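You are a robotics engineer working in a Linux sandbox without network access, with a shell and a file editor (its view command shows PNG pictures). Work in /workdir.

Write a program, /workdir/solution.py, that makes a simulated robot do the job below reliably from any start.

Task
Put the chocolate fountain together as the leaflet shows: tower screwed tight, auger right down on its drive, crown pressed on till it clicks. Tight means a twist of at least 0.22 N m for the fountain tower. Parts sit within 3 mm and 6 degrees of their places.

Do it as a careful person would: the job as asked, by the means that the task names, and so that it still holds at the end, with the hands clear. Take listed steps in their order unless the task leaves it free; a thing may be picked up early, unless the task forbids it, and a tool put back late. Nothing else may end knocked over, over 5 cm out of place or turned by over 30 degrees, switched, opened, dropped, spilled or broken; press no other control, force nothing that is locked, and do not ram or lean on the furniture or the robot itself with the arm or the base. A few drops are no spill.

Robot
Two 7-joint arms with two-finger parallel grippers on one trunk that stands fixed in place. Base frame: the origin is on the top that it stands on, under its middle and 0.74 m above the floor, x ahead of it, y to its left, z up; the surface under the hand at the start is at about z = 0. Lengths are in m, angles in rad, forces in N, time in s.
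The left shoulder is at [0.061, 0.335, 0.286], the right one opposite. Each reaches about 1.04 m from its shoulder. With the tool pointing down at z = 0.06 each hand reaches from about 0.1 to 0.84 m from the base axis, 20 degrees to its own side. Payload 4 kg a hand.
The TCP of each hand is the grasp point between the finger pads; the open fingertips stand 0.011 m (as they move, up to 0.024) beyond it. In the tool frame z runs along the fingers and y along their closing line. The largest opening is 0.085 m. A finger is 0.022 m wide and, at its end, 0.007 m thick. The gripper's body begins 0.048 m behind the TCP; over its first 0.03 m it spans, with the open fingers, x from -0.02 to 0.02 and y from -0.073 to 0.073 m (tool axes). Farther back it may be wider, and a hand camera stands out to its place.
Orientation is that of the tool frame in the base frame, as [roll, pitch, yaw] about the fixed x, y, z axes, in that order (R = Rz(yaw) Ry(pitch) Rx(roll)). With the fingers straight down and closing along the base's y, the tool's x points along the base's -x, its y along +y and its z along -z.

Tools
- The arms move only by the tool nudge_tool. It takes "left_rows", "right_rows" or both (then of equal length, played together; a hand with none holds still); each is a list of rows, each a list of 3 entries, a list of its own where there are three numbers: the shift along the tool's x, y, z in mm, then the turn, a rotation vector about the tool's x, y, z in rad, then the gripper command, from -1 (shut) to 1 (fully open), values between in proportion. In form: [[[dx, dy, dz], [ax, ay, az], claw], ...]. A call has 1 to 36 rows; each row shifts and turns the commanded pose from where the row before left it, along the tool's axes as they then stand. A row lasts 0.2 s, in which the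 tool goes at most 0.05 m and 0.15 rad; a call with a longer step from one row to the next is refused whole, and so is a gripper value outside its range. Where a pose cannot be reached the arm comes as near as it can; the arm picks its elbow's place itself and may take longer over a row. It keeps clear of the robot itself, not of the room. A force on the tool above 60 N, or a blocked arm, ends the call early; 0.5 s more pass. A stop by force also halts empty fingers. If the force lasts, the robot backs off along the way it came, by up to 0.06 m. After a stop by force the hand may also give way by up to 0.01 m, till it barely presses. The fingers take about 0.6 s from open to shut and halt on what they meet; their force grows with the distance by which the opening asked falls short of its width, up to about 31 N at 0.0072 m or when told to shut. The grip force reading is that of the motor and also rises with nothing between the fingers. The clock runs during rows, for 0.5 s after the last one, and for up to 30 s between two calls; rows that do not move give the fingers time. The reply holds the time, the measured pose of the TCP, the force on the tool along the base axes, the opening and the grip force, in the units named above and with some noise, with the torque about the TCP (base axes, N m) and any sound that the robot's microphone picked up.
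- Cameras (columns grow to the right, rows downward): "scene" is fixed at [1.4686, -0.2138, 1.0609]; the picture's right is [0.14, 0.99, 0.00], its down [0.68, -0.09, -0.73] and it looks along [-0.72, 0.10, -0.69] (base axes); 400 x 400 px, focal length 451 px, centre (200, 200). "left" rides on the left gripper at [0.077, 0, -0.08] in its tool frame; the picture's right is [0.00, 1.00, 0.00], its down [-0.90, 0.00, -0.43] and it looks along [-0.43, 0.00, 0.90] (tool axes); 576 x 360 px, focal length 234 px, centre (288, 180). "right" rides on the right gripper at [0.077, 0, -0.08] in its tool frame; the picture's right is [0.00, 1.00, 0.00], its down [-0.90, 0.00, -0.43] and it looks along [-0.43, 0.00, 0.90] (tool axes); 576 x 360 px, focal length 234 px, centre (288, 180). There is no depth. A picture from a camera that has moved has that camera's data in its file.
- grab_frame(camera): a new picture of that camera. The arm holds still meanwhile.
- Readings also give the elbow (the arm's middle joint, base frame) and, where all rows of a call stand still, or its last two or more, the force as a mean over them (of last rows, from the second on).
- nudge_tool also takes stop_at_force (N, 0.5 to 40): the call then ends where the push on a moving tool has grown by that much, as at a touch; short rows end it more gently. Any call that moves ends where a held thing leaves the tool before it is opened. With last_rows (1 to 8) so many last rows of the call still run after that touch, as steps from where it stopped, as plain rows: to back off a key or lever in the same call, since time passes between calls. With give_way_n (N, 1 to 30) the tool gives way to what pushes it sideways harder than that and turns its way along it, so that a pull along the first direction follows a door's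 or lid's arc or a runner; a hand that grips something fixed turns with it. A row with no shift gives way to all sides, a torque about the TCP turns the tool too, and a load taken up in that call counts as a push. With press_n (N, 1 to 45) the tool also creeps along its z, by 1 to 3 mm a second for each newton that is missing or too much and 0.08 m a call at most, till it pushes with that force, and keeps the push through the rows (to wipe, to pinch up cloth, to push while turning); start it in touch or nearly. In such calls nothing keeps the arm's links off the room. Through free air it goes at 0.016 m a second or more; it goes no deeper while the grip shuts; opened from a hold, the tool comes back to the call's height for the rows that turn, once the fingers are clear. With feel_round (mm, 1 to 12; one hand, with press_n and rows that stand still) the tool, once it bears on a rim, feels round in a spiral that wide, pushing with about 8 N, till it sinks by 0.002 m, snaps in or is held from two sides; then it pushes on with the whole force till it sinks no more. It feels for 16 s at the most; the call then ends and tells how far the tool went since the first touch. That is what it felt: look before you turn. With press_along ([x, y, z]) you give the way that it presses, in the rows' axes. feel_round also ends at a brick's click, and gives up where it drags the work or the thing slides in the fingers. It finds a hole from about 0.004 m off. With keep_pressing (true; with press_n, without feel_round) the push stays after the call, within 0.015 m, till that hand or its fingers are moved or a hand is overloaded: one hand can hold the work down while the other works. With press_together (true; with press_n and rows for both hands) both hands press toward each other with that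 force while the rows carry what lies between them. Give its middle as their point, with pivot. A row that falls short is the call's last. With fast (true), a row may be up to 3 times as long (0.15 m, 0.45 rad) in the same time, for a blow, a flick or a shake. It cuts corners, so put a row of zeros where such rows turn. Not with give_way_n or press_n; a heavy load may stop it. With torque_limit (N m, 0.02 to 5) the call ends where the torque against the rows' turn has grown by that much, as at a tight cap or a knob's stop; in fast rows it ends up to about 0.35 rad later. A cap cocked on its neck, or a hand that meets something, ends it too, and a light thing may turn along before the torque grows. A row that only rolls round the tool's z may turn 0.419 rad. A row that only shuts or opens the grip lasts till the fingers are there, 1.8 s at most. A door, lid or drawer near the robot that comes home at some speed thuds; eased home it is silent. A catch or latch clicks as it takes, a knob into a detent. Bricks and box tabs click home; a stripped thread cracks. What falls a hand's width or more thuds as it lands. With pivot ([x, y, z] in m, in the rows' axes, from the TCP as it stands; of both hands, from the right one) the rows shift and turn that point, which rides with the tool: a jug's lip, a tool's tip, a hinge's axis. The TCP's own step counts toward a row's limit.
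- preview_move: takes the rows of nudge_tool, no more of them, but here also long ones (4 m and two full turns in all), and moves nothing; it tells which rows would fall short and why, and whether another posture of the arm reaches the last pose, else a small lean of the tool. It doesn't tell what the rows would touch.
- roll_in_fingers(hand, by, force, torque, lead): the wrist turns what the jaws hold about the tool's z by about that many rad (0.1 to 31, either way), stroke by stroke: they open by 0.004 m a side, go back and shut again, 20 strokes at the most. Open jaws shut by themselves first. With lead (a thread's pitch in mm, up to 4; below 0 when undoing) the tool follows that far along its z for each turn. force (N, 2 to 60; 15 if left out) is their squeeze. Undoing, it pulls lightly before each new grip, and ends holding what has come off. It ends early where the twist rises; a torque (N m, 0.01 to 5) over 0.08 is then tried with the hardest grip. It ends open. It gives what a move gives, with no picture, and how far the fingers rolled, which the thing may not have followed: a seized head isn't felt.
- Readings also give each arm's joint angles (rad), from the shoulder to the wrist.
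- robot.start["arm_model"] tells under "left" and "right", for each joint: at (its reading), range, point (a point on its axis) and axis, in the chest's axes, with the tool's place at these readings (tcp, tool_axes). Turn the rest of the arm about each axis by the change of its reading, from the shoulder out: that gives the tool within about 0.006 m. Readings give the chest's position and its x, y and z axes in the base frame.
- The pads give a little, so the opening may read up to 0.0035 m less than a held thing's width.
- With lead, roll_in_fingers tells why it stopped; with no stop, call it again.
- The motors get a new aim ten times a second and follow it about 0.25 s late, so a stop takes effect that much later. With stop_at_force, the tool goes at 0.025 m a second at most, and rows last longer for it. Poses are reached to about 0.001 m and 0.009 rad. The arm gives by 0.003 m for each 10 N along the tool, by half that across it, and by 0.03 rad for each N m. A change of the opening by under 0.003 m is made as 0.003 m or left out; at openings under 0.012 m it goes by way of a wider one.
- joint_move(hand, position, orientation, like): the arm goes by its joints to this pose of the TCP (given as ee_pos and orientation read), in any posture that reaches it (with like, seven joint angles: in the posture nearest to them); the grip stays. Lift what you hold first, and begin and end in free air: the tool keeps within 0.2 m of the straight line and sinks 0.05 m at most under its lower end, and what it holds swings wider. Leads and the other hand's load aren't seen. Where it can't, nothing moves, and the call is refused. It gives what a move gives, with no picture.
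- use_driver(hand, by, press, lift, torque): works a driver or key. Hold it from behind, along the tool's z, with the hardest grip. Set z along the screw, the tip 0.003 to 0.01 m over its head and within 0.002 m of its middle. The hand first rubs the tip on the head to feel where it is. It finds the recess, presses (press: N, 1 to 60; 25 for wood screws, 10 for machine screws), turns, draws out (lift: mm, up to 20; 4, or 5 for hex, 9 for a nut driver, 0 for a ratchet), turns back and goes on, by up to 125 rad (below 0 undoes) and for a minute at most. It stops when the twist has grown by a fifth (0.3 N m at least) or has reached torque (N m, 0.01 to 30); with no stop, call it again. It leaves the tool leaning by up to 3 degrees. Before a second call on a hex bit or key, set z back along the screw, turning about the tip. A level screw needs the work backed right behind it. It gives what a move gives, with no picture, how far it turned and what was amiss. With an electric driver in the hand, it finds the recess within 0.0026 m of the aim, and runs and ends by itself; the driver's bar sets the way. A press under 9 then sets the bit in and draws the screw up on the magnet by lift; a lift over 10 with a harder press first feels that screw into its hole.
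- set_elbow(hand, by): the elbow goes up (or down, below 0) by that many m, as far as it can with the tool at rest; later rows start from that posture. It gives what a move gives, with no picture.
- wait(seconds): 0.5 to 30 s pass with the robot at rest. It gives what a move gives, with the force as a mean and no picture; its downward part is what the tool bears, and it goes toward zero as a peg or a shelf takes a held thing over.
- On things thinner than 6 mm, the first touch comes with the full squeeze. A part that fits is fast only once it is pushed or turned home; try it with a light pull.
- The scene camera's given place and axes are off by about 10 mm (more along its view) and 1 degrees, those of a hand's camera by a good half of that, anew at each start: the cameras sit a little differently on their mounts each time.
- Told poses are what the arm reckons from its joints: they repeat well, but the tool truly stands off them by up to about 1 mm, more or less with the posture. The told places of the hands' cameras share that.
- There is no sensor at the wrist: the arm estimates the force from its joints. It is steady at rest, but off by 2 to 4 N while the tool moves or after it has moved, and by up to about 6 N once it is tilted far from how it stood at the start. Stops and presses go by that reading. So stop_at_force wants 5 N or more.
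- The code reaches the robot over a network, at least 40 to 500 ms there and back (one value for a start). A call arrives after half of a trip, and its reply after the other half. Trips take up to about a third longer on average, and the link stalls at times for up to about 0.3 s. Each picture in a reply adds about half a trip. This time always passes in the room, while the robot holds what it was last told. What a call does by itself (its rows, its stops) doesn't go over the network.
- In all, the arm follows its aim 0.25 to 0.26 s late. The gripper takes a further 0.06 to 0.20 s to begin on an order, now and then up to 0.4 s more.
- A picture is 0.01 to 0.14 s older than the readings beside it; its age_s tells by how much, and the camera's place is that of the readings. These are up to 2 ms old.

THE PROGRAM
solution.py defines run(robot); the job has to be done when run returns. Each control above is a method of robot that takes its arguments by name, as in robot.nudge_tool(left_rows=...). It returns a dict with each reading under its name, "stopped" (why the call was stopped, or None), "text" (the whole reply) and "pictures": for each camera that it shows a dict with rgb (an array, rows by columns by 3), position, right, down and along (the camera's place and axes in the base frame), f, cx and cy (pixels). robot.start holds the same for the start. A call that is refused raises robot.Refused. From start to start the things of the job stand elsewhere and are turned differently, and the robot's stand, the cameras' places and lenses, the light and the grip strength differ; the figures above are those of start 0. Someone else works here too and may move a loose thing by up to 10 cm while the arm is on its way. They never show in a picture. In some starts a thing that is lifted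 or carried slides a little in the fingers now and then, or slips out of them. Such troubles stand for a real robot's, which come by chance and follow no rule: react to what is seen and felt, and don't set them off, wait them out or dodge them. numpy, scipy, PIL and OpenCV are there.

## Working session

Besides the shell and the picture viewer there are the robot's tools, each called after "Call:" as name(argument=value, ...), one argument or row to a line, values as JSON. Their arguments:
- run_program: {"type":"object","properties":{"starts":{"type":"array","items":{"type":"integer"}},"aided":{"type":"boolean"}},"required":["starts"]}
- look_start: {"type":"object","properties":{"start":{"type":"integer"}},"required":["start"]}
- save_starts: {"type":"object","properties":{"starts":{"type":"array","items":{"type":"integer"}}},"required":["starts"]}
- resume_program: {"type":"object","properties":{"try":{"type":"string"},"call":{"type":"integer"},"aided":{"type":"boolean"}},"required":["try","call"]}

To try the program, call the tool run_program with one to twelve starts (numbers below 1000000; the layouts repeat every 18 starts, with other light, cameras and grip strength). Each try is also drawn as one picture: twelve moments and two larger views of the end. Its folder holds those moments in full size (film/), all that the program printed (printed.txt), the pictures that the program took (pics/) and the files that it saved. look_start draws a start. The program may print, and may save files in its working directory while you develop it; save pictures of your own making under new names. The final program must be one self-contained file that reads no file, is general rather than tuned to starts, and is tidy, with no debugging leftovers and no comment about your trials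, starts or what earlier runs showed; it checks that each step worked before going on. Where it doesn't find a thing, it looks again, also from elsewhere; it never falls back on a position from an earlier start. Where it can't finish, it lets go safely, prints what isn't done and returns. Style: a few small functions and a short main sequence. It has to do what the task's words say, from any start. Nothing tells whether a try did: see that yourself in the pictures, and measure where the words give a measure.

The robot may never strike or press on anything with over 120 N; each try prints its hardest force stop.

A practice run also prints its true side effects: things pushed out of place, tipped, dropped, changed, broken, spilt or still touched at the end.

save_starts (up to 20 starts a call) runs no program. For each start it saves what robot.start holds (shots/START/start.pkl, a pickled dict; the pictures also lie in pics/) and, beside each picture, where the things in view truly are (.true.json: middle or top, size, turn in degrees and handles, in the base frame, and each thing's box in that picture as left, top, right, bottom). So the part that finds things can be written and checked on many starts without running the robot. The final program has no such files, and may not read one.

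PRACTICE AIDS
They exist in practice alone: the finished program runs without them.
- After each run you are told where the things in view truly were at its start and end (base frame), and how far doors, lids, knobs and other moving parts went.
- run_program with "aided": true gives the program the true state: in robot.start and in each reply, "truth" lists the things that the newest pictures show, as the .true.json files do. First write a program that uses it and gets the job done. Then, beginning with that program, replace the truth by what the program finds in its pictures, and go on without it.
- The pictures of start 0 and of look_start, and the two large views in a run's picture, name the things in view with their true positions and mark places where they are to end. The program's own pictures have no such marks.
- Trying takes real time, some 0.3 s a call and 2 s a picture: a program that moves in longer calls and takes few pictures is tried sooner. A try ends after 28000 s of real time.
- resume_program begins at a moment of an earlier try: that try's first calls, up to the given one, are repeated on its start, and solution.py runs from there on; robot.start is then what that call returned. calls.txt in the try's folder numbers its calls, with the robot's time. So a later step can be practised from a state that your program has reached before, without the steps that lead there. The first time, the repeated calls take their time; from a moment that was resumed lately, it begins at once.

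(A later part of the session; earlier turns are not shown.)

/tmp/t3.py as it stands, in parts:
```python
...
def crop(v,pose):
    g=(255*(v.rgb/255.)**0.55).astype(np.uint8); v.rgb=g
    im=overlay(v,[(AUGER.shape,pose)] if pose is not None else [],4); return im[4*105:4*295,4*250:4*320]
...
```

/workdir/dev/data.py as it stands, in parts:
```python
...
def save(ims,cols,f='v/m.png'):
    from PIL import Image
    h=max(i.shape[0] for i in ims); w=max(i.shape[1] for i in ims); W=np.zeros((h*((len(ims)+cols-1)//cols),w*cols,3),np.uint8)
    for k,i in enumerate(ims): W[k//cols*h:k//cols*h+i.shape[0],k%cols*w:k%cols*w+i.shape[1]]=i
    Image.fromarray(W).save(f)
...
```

Call:
run_program(
  starts=[3064,3072,3073,3074,3075,3076,3077,3078,3079,3080,3081,3082],
)

```text
start 3064: the program ran to its end; ended at 624 s after 296 calls; force stops 0; side effects: none; picture: runs/051_start3064/film.png
truly, at the start (base frame, m): chocolate fountain base middle [0.446, -0.087, 0.051], turned -161.0 degrees; fountain basin middle [0.697, -0.301, 0.029], turned 4.0 degrees; fountain auger middle [0.113, 0.108, 0.093], turned 135.0 degrees; large fountain tier middle [0.357, 0.094, 0.027], turned 43.0 degrees; medium fountain tier middle [0.277, 0.251, 0.024], turned -58.0 degrees; small fountain tier middle [0.254, -0.02, 0.023], turned 135.0 degrees; fountain tower middle [0.179, 0.031, 0.032], turned -168.0 degrees; fountain crown middle [0.203, 0.116, 0.023], turned 135.0 degrees; fountain parts board middle [0.248, 0.093, 0.011], turned 135.0 degrees
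truly, at the end (base frame, m): chocolate fountain base middle [0.447, -0.087, 0.051], turned -161.0 degrees; fountain basin middle [0.447, -0.087, 0.093], turned 6.0 degrees; fountain auger middle [0.446, -0.087, 0.175], turned 130.0 degrees; large fountain tier middle [0.446, -0.087, 0.131], turned 49.0 degrees; medium fountain tier middle [0.446, -0.088, 0.17], turned -44.0 degrees; small fountain tier middle [0.446, -0.088, 0.205], turned 156.0 degrees; fountain tower middle [0.447, -0.087, 0.156], turned 67.0 degrees; fountain crown middle [0.447, -0.087, 0.241], turned 133.0 degrees; fountain leaflet middle [0.408, -0.474, 0.133], turned 146.0 degrees
The fountain is put together.

start 3072: the program ran to its end; ended at 665 s after 323 calls; force stops 0; side effects: none; picture: runs/051_start3072/film.png
truly, at the start (base frame, m): chocolate fountain base middle [0.478, -0.029, 0.051], turned -145.0 degrees; fountain basin middle [0.644, -0.245, 0.029], turned 130.0 degrees; fountain auger middle [0.117, 0.117, 0.093], turned 135.0 degrees; large fountain tier middle [0.358, 0.11, 0.027], turned 127.0 degrees; medium fountain tier middle [0.23, 0.273, 0.022], turned 130.0 degrees; small fountain tier middle [0.237, -0.025, 0.023], turned 48.0 degrees; fountain tower middle [0.18, 0.06, 0.088], turned 135.0 degrees; fountain crown middle [0.206, 0.125, 0.023], turned 135.0 degrees; basin board middle [0.644, -0.245, 0.004], turned 130.0 degrees; fountain parts board middle [0.251, 0.103, 0.011], turned 135.0 degrees; fountain leaflet middle [0.469, -0.441, 0.133], turned 132.0 degrees
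truly, at the end (base frame, m): chocolate fountain base middle [0.478, -0.029, 0.051], turned -145.0 degrees; fountain basin middle [0.478, -0.029, 0.093], turned 154.0 degrees; fountain auger middle [0.478, -0.029, 0.175], turned 123.0 degrees; large fountain tier middle [0.477, -0.03, 0.131], turned 137.0 degrees; medium fountain tier middle [0.477, -0.03, 0.17], turned 158.0 degrees; small fountain tier middle [0.477, -0.03, 0.205], turned 75.0 degrees; fountain tower middle [0.478, -0.029, 0.156], turned 117.0 degrees; fountain crown middle [0.478, -0.029, 0.241], turned 120.0 degrees; fountain leaflet middle [0.469, -0.441, 0.133], turned 132.0 degrees
The fountain is put together.

start 3073: the program ran to its end; ended at 710 s after 302 calls; force stops 0; side effects: none; picture: runs/051_start3073/film.png
truly, at the start (base frame, m): chocolate fountain base middle [0.427, -0.099, 0.051], turned 136.0 degrees; fountain basin middle [0.664, -0.348, 0.029], turned 53.0 degrees; fountain auger middle [0.081, 0.081, 0.093], turned 135.0 degrees; large fountain tier middle [0.344, 0.068, 0.027], turned 152.0 degrees; medium fountain tier middle [0.258, 0.214, 0.023], turned -61.0 degrees; small fountain tier middle [0.234, -0.037, 0.023], turned 159.0 degrees; fountain tower middle [0.145, 0.025, 0.088], turned 135.0 degrees; fountain crown middle [0.17, 0.09, 0.023], turned 135.0 degrees; fountain parts board middle [0.216, 0.067, 0.011], turned 135.0 degrees; basin board middle [0.609, -0.327, 0.004], turned 132.0 degrees; fountain leaflet middle [0.421, -0.544, 0.133], turned 140.0 degrees
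truly, at the end (base frame, m): chocolate fountain base middle [0.427, -0.098, 0.051], turned 136.0 degrees; fountain basin middle [0.427, -0.097, 0.093], turned 57.0 degrees; fountain auger middle [0.428, -0.098, 0.175], turned 131.0 degrees; large fountain tier middle [0.426, -0.098, 0.131], turned 158.0 degrees; medium fountain tier middle [0.428, -0.098, 0.17], turned -49.0 degrees; small fountain tier middle [0.428, -0.098, 0.205], turned -180.0 degrees; fountain tower middle [0.427, -0.098, 0.156], turned 99.0 degrees; fountain crown middle [0.427, -0.098, 0.241], turned 134.0 degrees; fountain leaflet middle [0.421, -0.544, 0.133], turned 140.0 degrees
the fingers missed the crown
The fountain is put together.

start 3074: the program ran to its end; ended at 563 s after 270 calls; force stops 0; side effects: none; picture: runs/051_start3074/film.png
truly, at the start (base frame, m): chocolate fountain base middle [0.375, -0.093, 0.051], turned 158.0 degrees; fountain basin middle [0.617, -0.298, 0.029], turned 55.0 degrees; fountain auger middle [0.046, 0.117, 0.093], turned 135.0 degrees; large fountain tier middle [0.265, 0.091, 0.027], turned 135.0 degrees; medium fountain tier middle [0.173, 0.241, 0.025], turned 47.0 degrees; small fountain tier middle [0.187, -0.011, 0.023], turned 135.0 degrees; fountain tower middle [0.11, 0.06, 0.088], turned 135.0 degrees; fountain crown middle [0.135, 0.125, 0.023], turned 135.0 degrees; fountain parts board middle [0.18, 0.103, 0.011], turned 135.0 degrees
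truly, at the end (base frame, m): chocolate fountain base middle [0.373, -0.093, 0.051], turned 156.0 degrees; fountain basin middle [0.374, -0.092, 0.093], turned 64.0 degrees; fountain auger middle [0.373, -0.093, 0.175], turned 127.0 degrees; large fountain tier middle [0.373, -0.092, 0.131], turned 162.0 degrees; medium fountain tier middle [0.373, -0.092, 0.17], turned 71.0 degrees; small fountain tier middle [0.374, -0.093, 0.205], turned 141.0 degrees; fountain tower middle [0.373, -0.093, 0.156], turned 110.0 degrees; fountain crown middle [0.373, -0.093, 0.241], turned 122.0 degrees; fountain leaflet middle [0.389, -0.501, 0.133], turned 148.0 degrees
The fountain is put together.

start 3075: the program ran to its end; ended at 588 s after 273 calls; force stops 0; side effects: none; picture: runs/051_start3075/film.png
truly, at the start (base frame, m): chocolate fountain base middle [0.487, -0.066, 0.051], turned 38.0 degrees; fountain basin middle [0.658, -0.305, 0.029], turned -69.0 degrees; fountain auger middle [0.117, 0.117, 0.093], turned 135.0 degrees; large fountain tier middle [0.398, 0.136, 0.026], turned 2.0 degrees; medium fountain tier middle [0.275, 0.284, 0.021], turned 9.0 degrees; small fountain tier middle [0.245, -0.016, 0.023], turned -85.0 degrees; fountain tower middle [0.18, 0.06, 0.088], turned 135.0 degrees; fountain crown middle [0.206, 0.125, 0.023], turned 135.0 degrees; fountain leaflet middle [0.426, -0.434, 0.133], turned 138.0 degrees; basin board middle [0.646, -0.25, 0.004], turned 123.0 degrees; fountain parts board middle [0.251, 0.103, 0.011], turned 135.0 degrees
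truly, at the end (base frame, m): chocolate fountain base middle [0.487, -0.066, 0.051], turned 38.0 degrees; fountain basin middle [0.486, -0.067, 0.093], turned -52.0 degrees; fountain auger middle [0.487, -0.066, 0.175], turned 127.0 degrees; large fountain tier middle [0.487, -0.066, 0.131], turned 2.0 degrees; medium fountain tier middle [0.487, -0.066, 0.17], turned 24.0 degrees; small fountain tier middle [0.487, -0.067, 0.205], turned -48.0 degrees; fountain tower middle [0.487, -0.066, 0.156], turned 102.0 degrees; fountain crown middle [0.487, -0.066, 0.241], turned 136.0 degrees; fountain leaflet middle [0.426, -0.434, 0.133], turned 138.0 degrees
The fountain is put together.

start 3076: the program ran to its end; ended at 752 s after 347 calls; force stops 0; side effects: none; picture: runs/051_start3076/film.png
truly, at the start (base frame, m): chocolate fountain base middle [0.494, -0.039, 0.051], turned 104.0 degrees; fountain basin middle [0.643, -0.299, 0.029], turned -47.0 degrees; fountain auger middle [0.123, 0.115, 0.093], turned 135.0 degrees; large fountain tier middle [0.384, 0.116, 0.027], turned -140.0 degrees; medium fountain tier middle [0.246, 0.27, 0.022], turned -12.0 degrees; small fountain tier middle [0.24, -0.027, 0.023], turned -163.0 degrees; fountain tower middle [0.187, 0.058, 0.088], turned 135.0 degrees; fountain crown middle [0.213, 0.123, 0.023], turned 135.0 degrees; fountain parts board middle [0.258, 0.1, 0.011], turned 135.0 degrees
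truly, at the end (base frame, m): chocolate fountain base middle [0.494, -0.038, 0.051], turned 104.0 degrees; fountain basin middle [0.494, -0.037, 0.093], turned -11.0 degrees; fountain auger middle [0.493, -0.038, 0.175], turned 125.0 degrees; large fountain tier middle [0.493, -0.038, 0.131], turned -127.0 degrees; medium fountain tier middle [0.493, -0.038, 0.17], turned -18.0 degrees; small fountain tier middle [0.493, -0.039, 0.205], turned -125.0 degrees; fountain tower middle [0.494, -0.038, 0.156], turned 117.0 degrees; fountain crown middle [0.494, -0.038, 0.241], turned 117.0 degrees; fountain leaflet middle [0.475, -0.499, 0.133], turned 136.0 degrees
the medium tier slipped out of the fingers
the left hand did not arrive: stopped in row 3 (left hand): the held thing left the tool; the commanded pose is now the measured one
The fountain is put together.

start 3077: the program ran to its end; ended at 729 s after 316 calls; force stops 0; side effects: none; picture: runs/051_start3077/film.png
truly, at the start (base frame, m): chocolate fountain base middle [0.488, -0.058, 0.051], turned 142.0 degrees; fountain basin middle [0.667, -0.327, 0.029], turned -48.0 degrees; fountain auger middle [0.114, 0.11, 0.093], turned 136.0 degrees; large fountain tier middle [0.377, 0.11, 0.027], turned 107.0 degrees; medium fountain tier middle [0.185, 0.265, 0.022], turned 56.0 degrees; small fountain tier middle [0.259, -0.014, 0.023], turned 136.0 degrees; fountain tower middle [0.179, 0.055, 0.088], turned 136.0 degrees; fountain crown middle [0.203, 0.121, 0.023], turned 136.0 degrees; fountain parts board middle [0.249, 0.099, 0.011], turned 136.0 degrees
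truly, at the end (base frame, m): chocolate fountain base middle [0.486, -0.058, 0.051], turned 139.0 degrees; fountain basin middle [0.485, -0.057, 0.093], turned -38.0 degrees; large fountain tier middle [0.486, -0.057, 0.131], turned 123.0 degrees; medium fountain tier middle [0.486, -0.057, 0.17], turned 90.0 degrees; small fountain tier middle [0.486, -0.058, 0.205], turned 177.0 degrees; fountain crown middle [0.486, -0.058, 0.241], turned 134.0 degrees; fountain leaflet middle [0.439, -0.465, 0.133], turned 134.0 degrees
the crown is not where it was seen
The fountain is put together.

start 3078: the program ran to its end; ended at 544 s after 275 calls; force stops 0; side effects: none; picture: runs/051_start3078/film.png
truly, at the start (base frame, m): chocolate fountain base middle [0.433, -0.094, 0.051], turned 127.0 degrees; fountain basin middle [0.697, -0.305, 0.029], turned 166.0 degrees; fountain auger middle [0.11, 0.093, 0.093], turned 143.0 degrees; large fountain tier middle [0.363, 0.113, 0.027], turned 163.0 degrees; medium fountain tier middle [0.23, 0.248, 0.024], turned -90.0 degrees; small fountain tier middle [0.244, -0.025, 0.023], turned 71.0 degrees; fountain tower middle [0.181, 0.047, 0.088], turned 143.0 degrees; fountain crown middle [0.197, 0.115, 0.023], turned 143.0 degrees; basin board middle [0.64, -0.288, 0.004], turned 131.0 degrees; fountain parts board middle [0.245, 0.099, 0.011], turned 143.0 degrees; fountain leaflet middle [0.467, -0.501, 0.133], turned 142.0 degrees
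truly, at the end (base frame, m): chocolate fountain base middle [0.434, -0.094, 0.051], turned 127.0 degrees; fountain basin middle [0.433, -0.094, 0.093], turned -176.0 degrees; fountain auger middle [0.433, -0.094, 0.175], turned 136.0 degrees; large fountain tier middle [0.433, -0.093, 0.131], turned -179.0 degrees; medium fountain tier middle [0.434, -0.093, 0.17], turned -74.0 degrees; small fountain tier middle [0.433, -0.093, 0.205], turned 83.0 degrees; fountain tower middle [0.434, -0.094, 0.156], turned 137.0 degrees; fountain crown middle [0.434, -0.094, 0.241], turned 135.0 degrees; fountain leaflet middle [0.467, -0.501, 0.133], turned 142.0 degrees
The fountain is put together.

start 3079: the program ran to its end; ended at 680 s after 304 calls; force stops 0; side effects: none; picture: runs/051_start3079/film.png
truly, at the start (base frame, m): chocolate fountain base middle [0.502, -0.04, 0.051], turned -145.0 degrees; fountain basin middle [0.664, -0.313, 0.029], turned 33.0 degrees; fountain auger middle [0.117, 0.117, 0.093], turned 135.0 degrees; large fountain tier middle [0.336, 0.091, 0.027], turned 135.0 degrees; medium fountain tier middle [0.288, 0.265, 0.023], turned -102.0 degrees; small fountain tier middle [0.258, -0.011, 0.023], turned 135.0 degrees; fountain tower middle [0.18, 0.06, 0.088], turned 135.0 degrees; fountain crown middle [0.206, 0.125, 0.023], turned 135.0 degrees; fountain parts board middle [0.251, 0.103, 0.011], turned 135.0 degrees
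truly, at the end (base frame, m): chocolate fountain base middle [0.502, -0.04, 0.051], turned -146.0 degrees; fountain basin middle [0.503, -0.039, 0.093], turned 66.0 degrees; fountain auger middle [0.502, -0.04, 0.175], turned 122.0 degrees; large fountain tier middle [0.502, -0.04, 0.131], turned 163.0 degrees; medium fountain tier middle [0.502, -0.039, 0.17], turned -87.0 degrees; small fountain tier middle [0.503, -0.039, 0.205], turned 176.0 degrees; fountain tower middle [0.502, -0.04, 0.156], turned 102.0 degrees; fountain crown middle [0.502, -0.04, 0.241], turned 134.0 degrees; fountain leaflet middle [0.411, -0.458, 0.133], turned 127.0 degrees
the large tier slipped out of the fingers
The fountain is put together.

start 3080: the program ran to its end; ended at 565 s after 270 calls; force stops 0; side effects: none; picture: runs/051_start3080/film.png
truly, at the start (base frame, m): chocolate fountain base middle [0.389, -0.141, 0.051], turned -139.0 degrees; fountain basin middle [0.606, -0.329, 0.029], turned 141.0 degrees; fountain auger middle [0.081, 0.081, 0.093], turned 135.0 degrees; large fountain tier middle [0.325, 0.062, 0.027], turned -34.0 degrees; medium fountain tier middle [0.26, 0.232, 0.022], turned 17.0 degrees; small fountain tier middle [0.223, -0.046, 0.023], turned 135.0 degrees; fountain tower middle [0.145, 0.025, 0.088], turned 135.0 degrees; fountain crown middle [0.17, 0.09, 0.023], turned 135.0 degrees; basin board middle [0.606, -0.329, 0.004], turned 141.0 degrees; fountain parts board middle [0.216, 0.067, 0.011], turned 135.0 degrees
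truly, at the end (base frame, m): chocolate fountain base middle [0.389, -0.141, 0.051], turned -139.0 degrees; fountain basin middle [0.39, -0.14, 0.093], turned 139.0 degrees; fountain auger middle [0.389, -0.141, 0.175], turned 126.0 degrees; large fountain tier middle [0.389, -0.141, 0.131], turned -23.0 degrees; medium fountain tier middle [0.389, -0.142, 0.17], turned 17.0 degrees; small fountain tier middle [0.39, -0.142, 0.205], turned 161.0 degrees; fountain tower middle [0.389, -0.141, 0.156], turned 96.0 degrees; fountain crown middle [0.389, -0.141, 0.241], turned 121.0 degrees; fountain leaflet middle [0.394, -0.53, 0.133], turned 144.0 degrees
The fountain is put together.

start 3081: the program ran to its end; ended at 580 s after 273 calls; force stops 0; side effects: none; picture: runs/051_start3081/film.png
truly, at the start (base frame, m): chocolate fountain base middle [0.455, -0.093, 0.051], turned 112.0 degrees; fountain basin middle [0.702, -0.314, 0.029], turned -32.0 degrees; fountain auger middle [0.109, 0.097, 0.093], turned 142.0 degrees; large fountain tier middle [0.329, 0.097, 0.027], turned 142.0 degrees; medium fountain tier middle [0.227, 0.23, 0.025], turned 124.0 degrees; small fountain tier middle [0.264, -0.013, 0.023], turned 142.0 degrees; fountain tower middle [0.178, 0.048, 0.088], turned 142.0 degrees; fountain crown middle [0.196, 0.115, 0.023], turned 142.0 degrees; fountain leaflet middle [0.434, -0.435, 0.133], turned 135.0 degrees; basin board middle [0.656, -0.294, 0.004], turned 145.0 degrees; fountain parts board middle [0.244, 0.098, 0.011], turned 142.0 degrees
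truly, at the end (base frame, m): chocolate fountain base middle [0.455, -0.093, 0.051], turned 112.0 degrees; fountain basin middle [0.455, -0.093, 0.093], turned -28.0 degrees; fountain auger middle [0.455, -0.093, 0.175], turned 136.0 degrees; large fountain tier middle [0.456, -0.092, 0.131], turned 165.0 degrees; medium fountain tier middle [0.455, -0.092, 0.17], turned 165.0 degrees; small fountain tier middle [0.455, -0.093, 0.205], turned 168.0 degrees; fountain tower middle [0.455, -0.093, 0.156], turned 104.0 degrees; fountain crown middle [0.455, -0.093, 0.241], turned 136.0 degrees; fountain leaflet middle [0.434, -0.435, 0.133], turned 135.0 degrees
The fountain is put together.

start 3082: the program ran to its end; ended at 727 s after 335 calls; force stops 0; side effects: none; picture: runs/051_start3082/film.png
truly, at the start (base frame, m): chocolate fountain base middle [0.446, -0.087, 0.051], turned -161.0 degrees; fountain basin middle [0.697, -0.301, 0.029], turned 4.0 degrees; fountain auger middle [0.113, 0.108, 0.093], turned 135.0 degrees; large fountain tier middle [0.357, 0.094, 0.027], turned 43.0 degrees; medium fountain tier middle [0.277, 0.251, 0.024], turned -58.0 degrees; small fountain tier middle [0.254, -0.02, 0.023], turned 135.0 degrees; fountain tower middle [0.179, 0.031, 0.032], turned -168.0 degrees; fountain crown middle [0.203, 0.116, 0.023], turned 135.0 degrees; fountain parts board middle [0.248, 0.093, 0.011], turned 135.0 degrees; basin board middle [0.651, -0.264, 0.004], turned 149.0 degrees
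truly, at the end (base frame, m): chocolate fountain base middle [0.446, -0.087, 0.051], turned -161.0 degrees; fountain basin middle [0.447, -0.087, 0.093], turned 9.0 degrees; fountain auger middle [0.446, -0.087, 0.175], turned 124.0 degrees; large fountain tier middle [0.446, -0.087, 0.131], turned 53.0 degrees; medium fountain tier middle [0.446, -0.087, 0.17], turned -46.0 degrees; small fountain tier middle [0.446, -0.087, 0.205], turned 146.0 degrees; fountain tower middle [0.446, -0.087, 0.156], turned 70.0 degrees; fountain crown middle [0.446, -0.087, 0.241], turned 114.0 degrees; fountain leaflet middle [0.408, -0.474, 0.133], turned 146.0 degrees
the auger slipped out of the fingers
The fountain is put together.
```

```bash
cd /workdir && cmp solution.py final_v050.py && echo same && wc -l solution.py && python3 -m py_compile solution.py && ls runs/051_start3077 && cat runs/051_start3077/printed.txt | tail -40; grep -nE "open\(|truth|pickle|imwrite|\.save\(" solution.py
```

```text
same
1297 solution.py
calls.txt
film
film.png
pics
printed.txt
solution.py
the crown is not where it was seen
The fountain is put together.
```

View /workdir/runs/051_start3077/film.png

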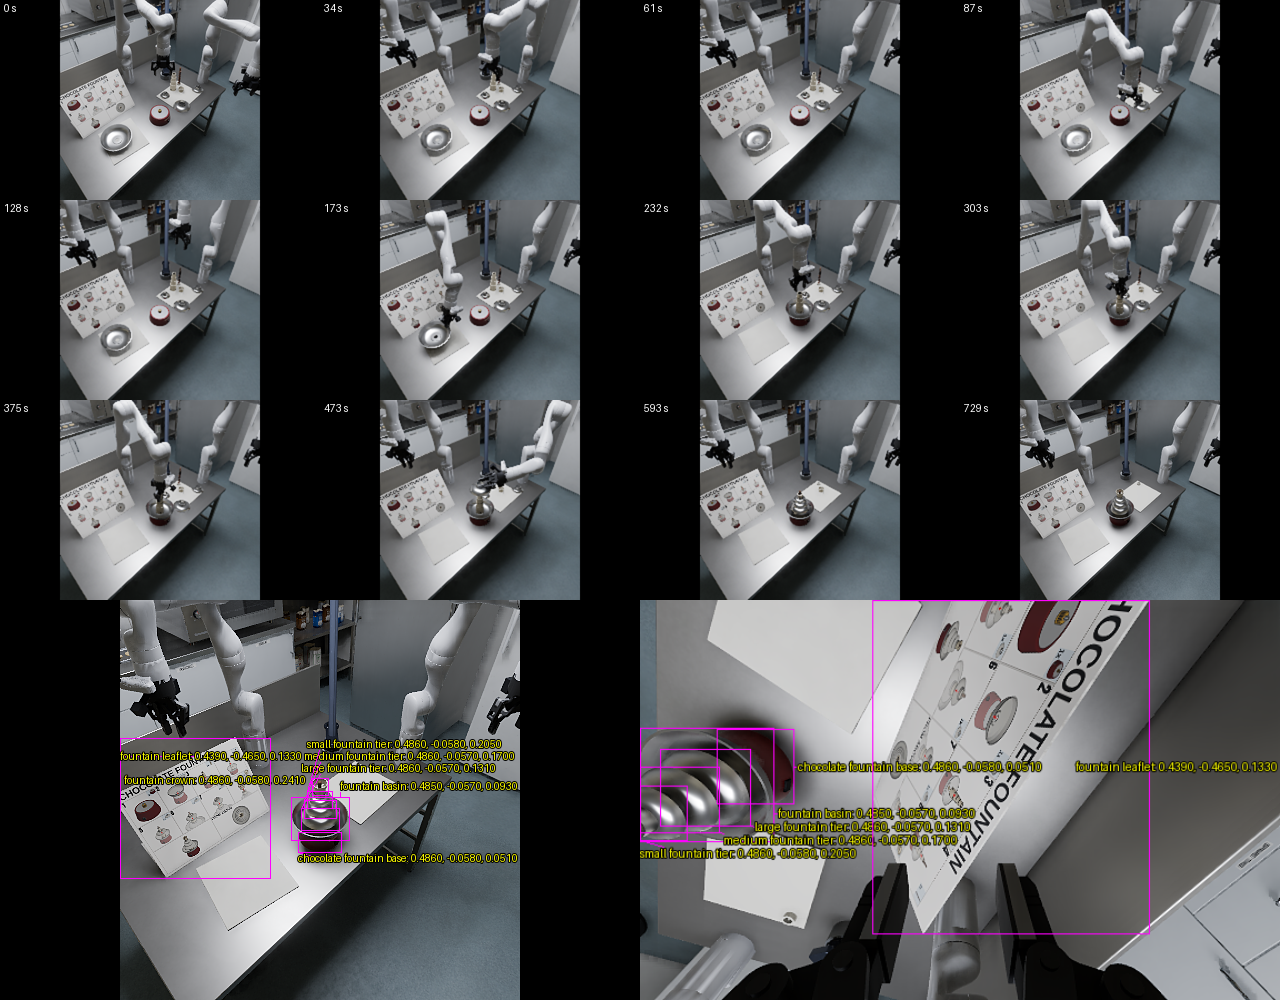

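```bash
cd /workdir && ls runs/051_start3077/film && python3 - <<'E'
from PIL import Image
import glob
fs=sorted(glob.glob('runs/051_start3077/film/*.png'))+sorted(glob.glob('runs/051_start3077/film/*.jpg'))
ims=[Image.open(f).convert('RGB') for f in fs]
print([(f.split('/')[-1],i.size) for f,i in zip(fs,ims)])
pick=[2,7,8,9,10,11]
out=Image.new('RGB',(1350,900))
for k,p in enumerate(pick):
    i=ims[p]; s=i.size[0]/400
    c=i.crop((int(160*s),int(125*s),int(300*s),int(265*s))).resize((450,450),Image.LANCZOS)
    out.paste(c,((k%3)*450,(k//3)*450))
out.save('/tmp/check3077.png')
E
```

```text
00_0s.png
01_34s.png
02_61s.png
03_87s.png
04_128s.png
05_173s.png
06_232s.png
07_303s.png
08_375s.png
09_473s.png
10_593s.png
11_729s.png
[('00_0s.png', (640, 400)), ('01_34s.png', (640, 400)), ('02_61s.png', (640, 400)), ('03_87s.png', (640, 400)), ('04_128s.png', (640, 400)), ('05_173s.png', (640, 400)), ('06_232s.png', (640, 400)), ('07_303s.png', (640, 400)), ('08_375s.png', (640, 400)), ('09_473s.png', (640, 400)), ('10_593s.png', (640, 400)), ('11_729s.png', (640, 400))]
```

View /tmp/check3077.png

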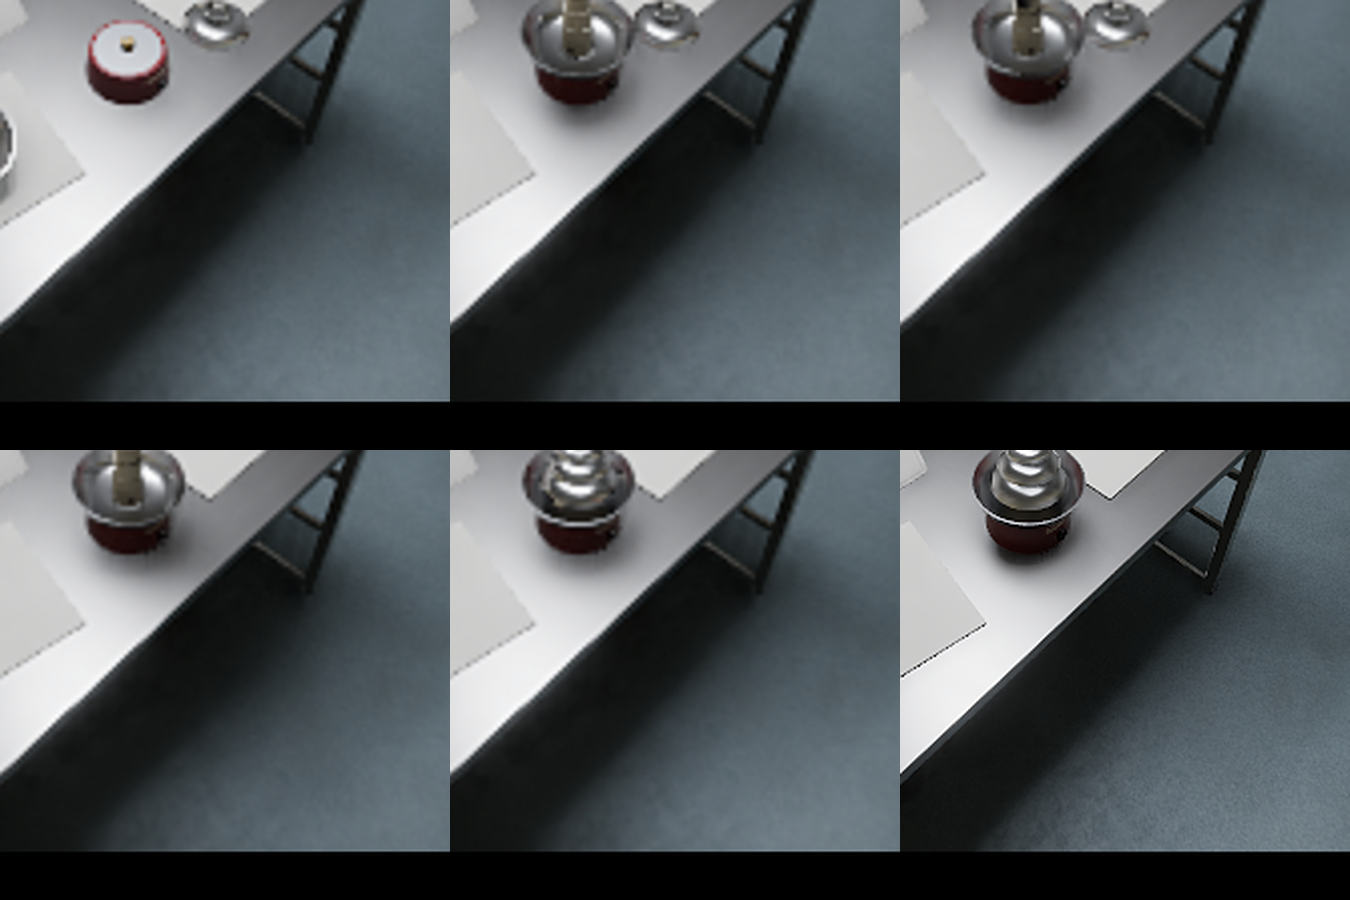

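```bash
cd /workdir && python3 - <<'E'
from PIL import Image
import glob
fs=sorted(glob.glob('runs/051_start3077/film/*.png'))
ims=[Image.open(f).convert('RGB') for f in fs]
pick=[2,7,8,9,10,11]
out=Image.new('RGB',(1350,900))
for k,p in enumerate(pick):
    c=ims[p].crop((280,125,410,255)).resize((450,450),Image.LANCZOS)
    out.paste(c,((k%3)*450,(k//3)*450))
out.save('/tmp/check3077b.png')
E
```

```text
(no output)
```

View /tmp/check3077b.png

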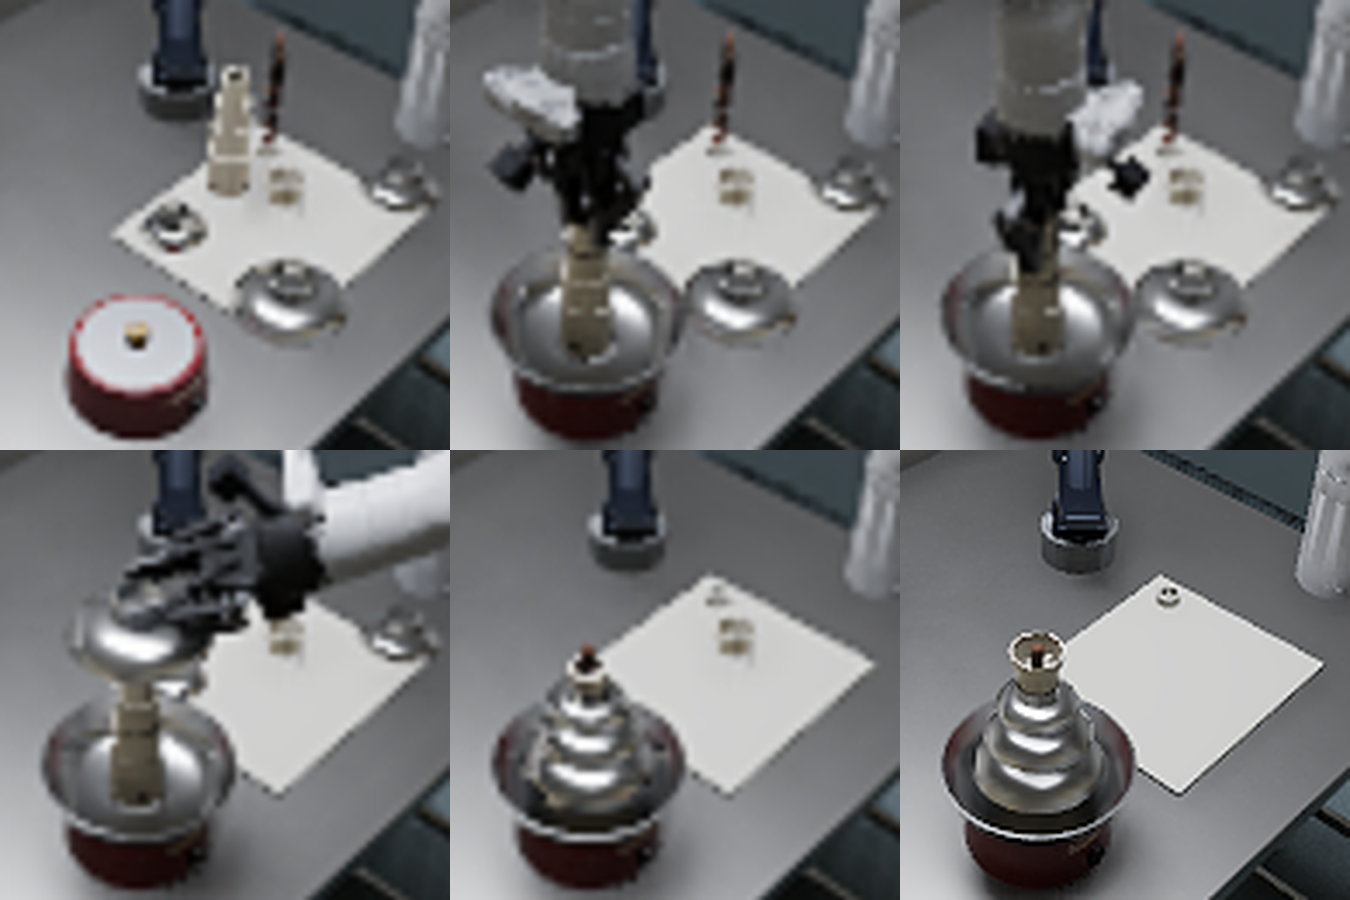

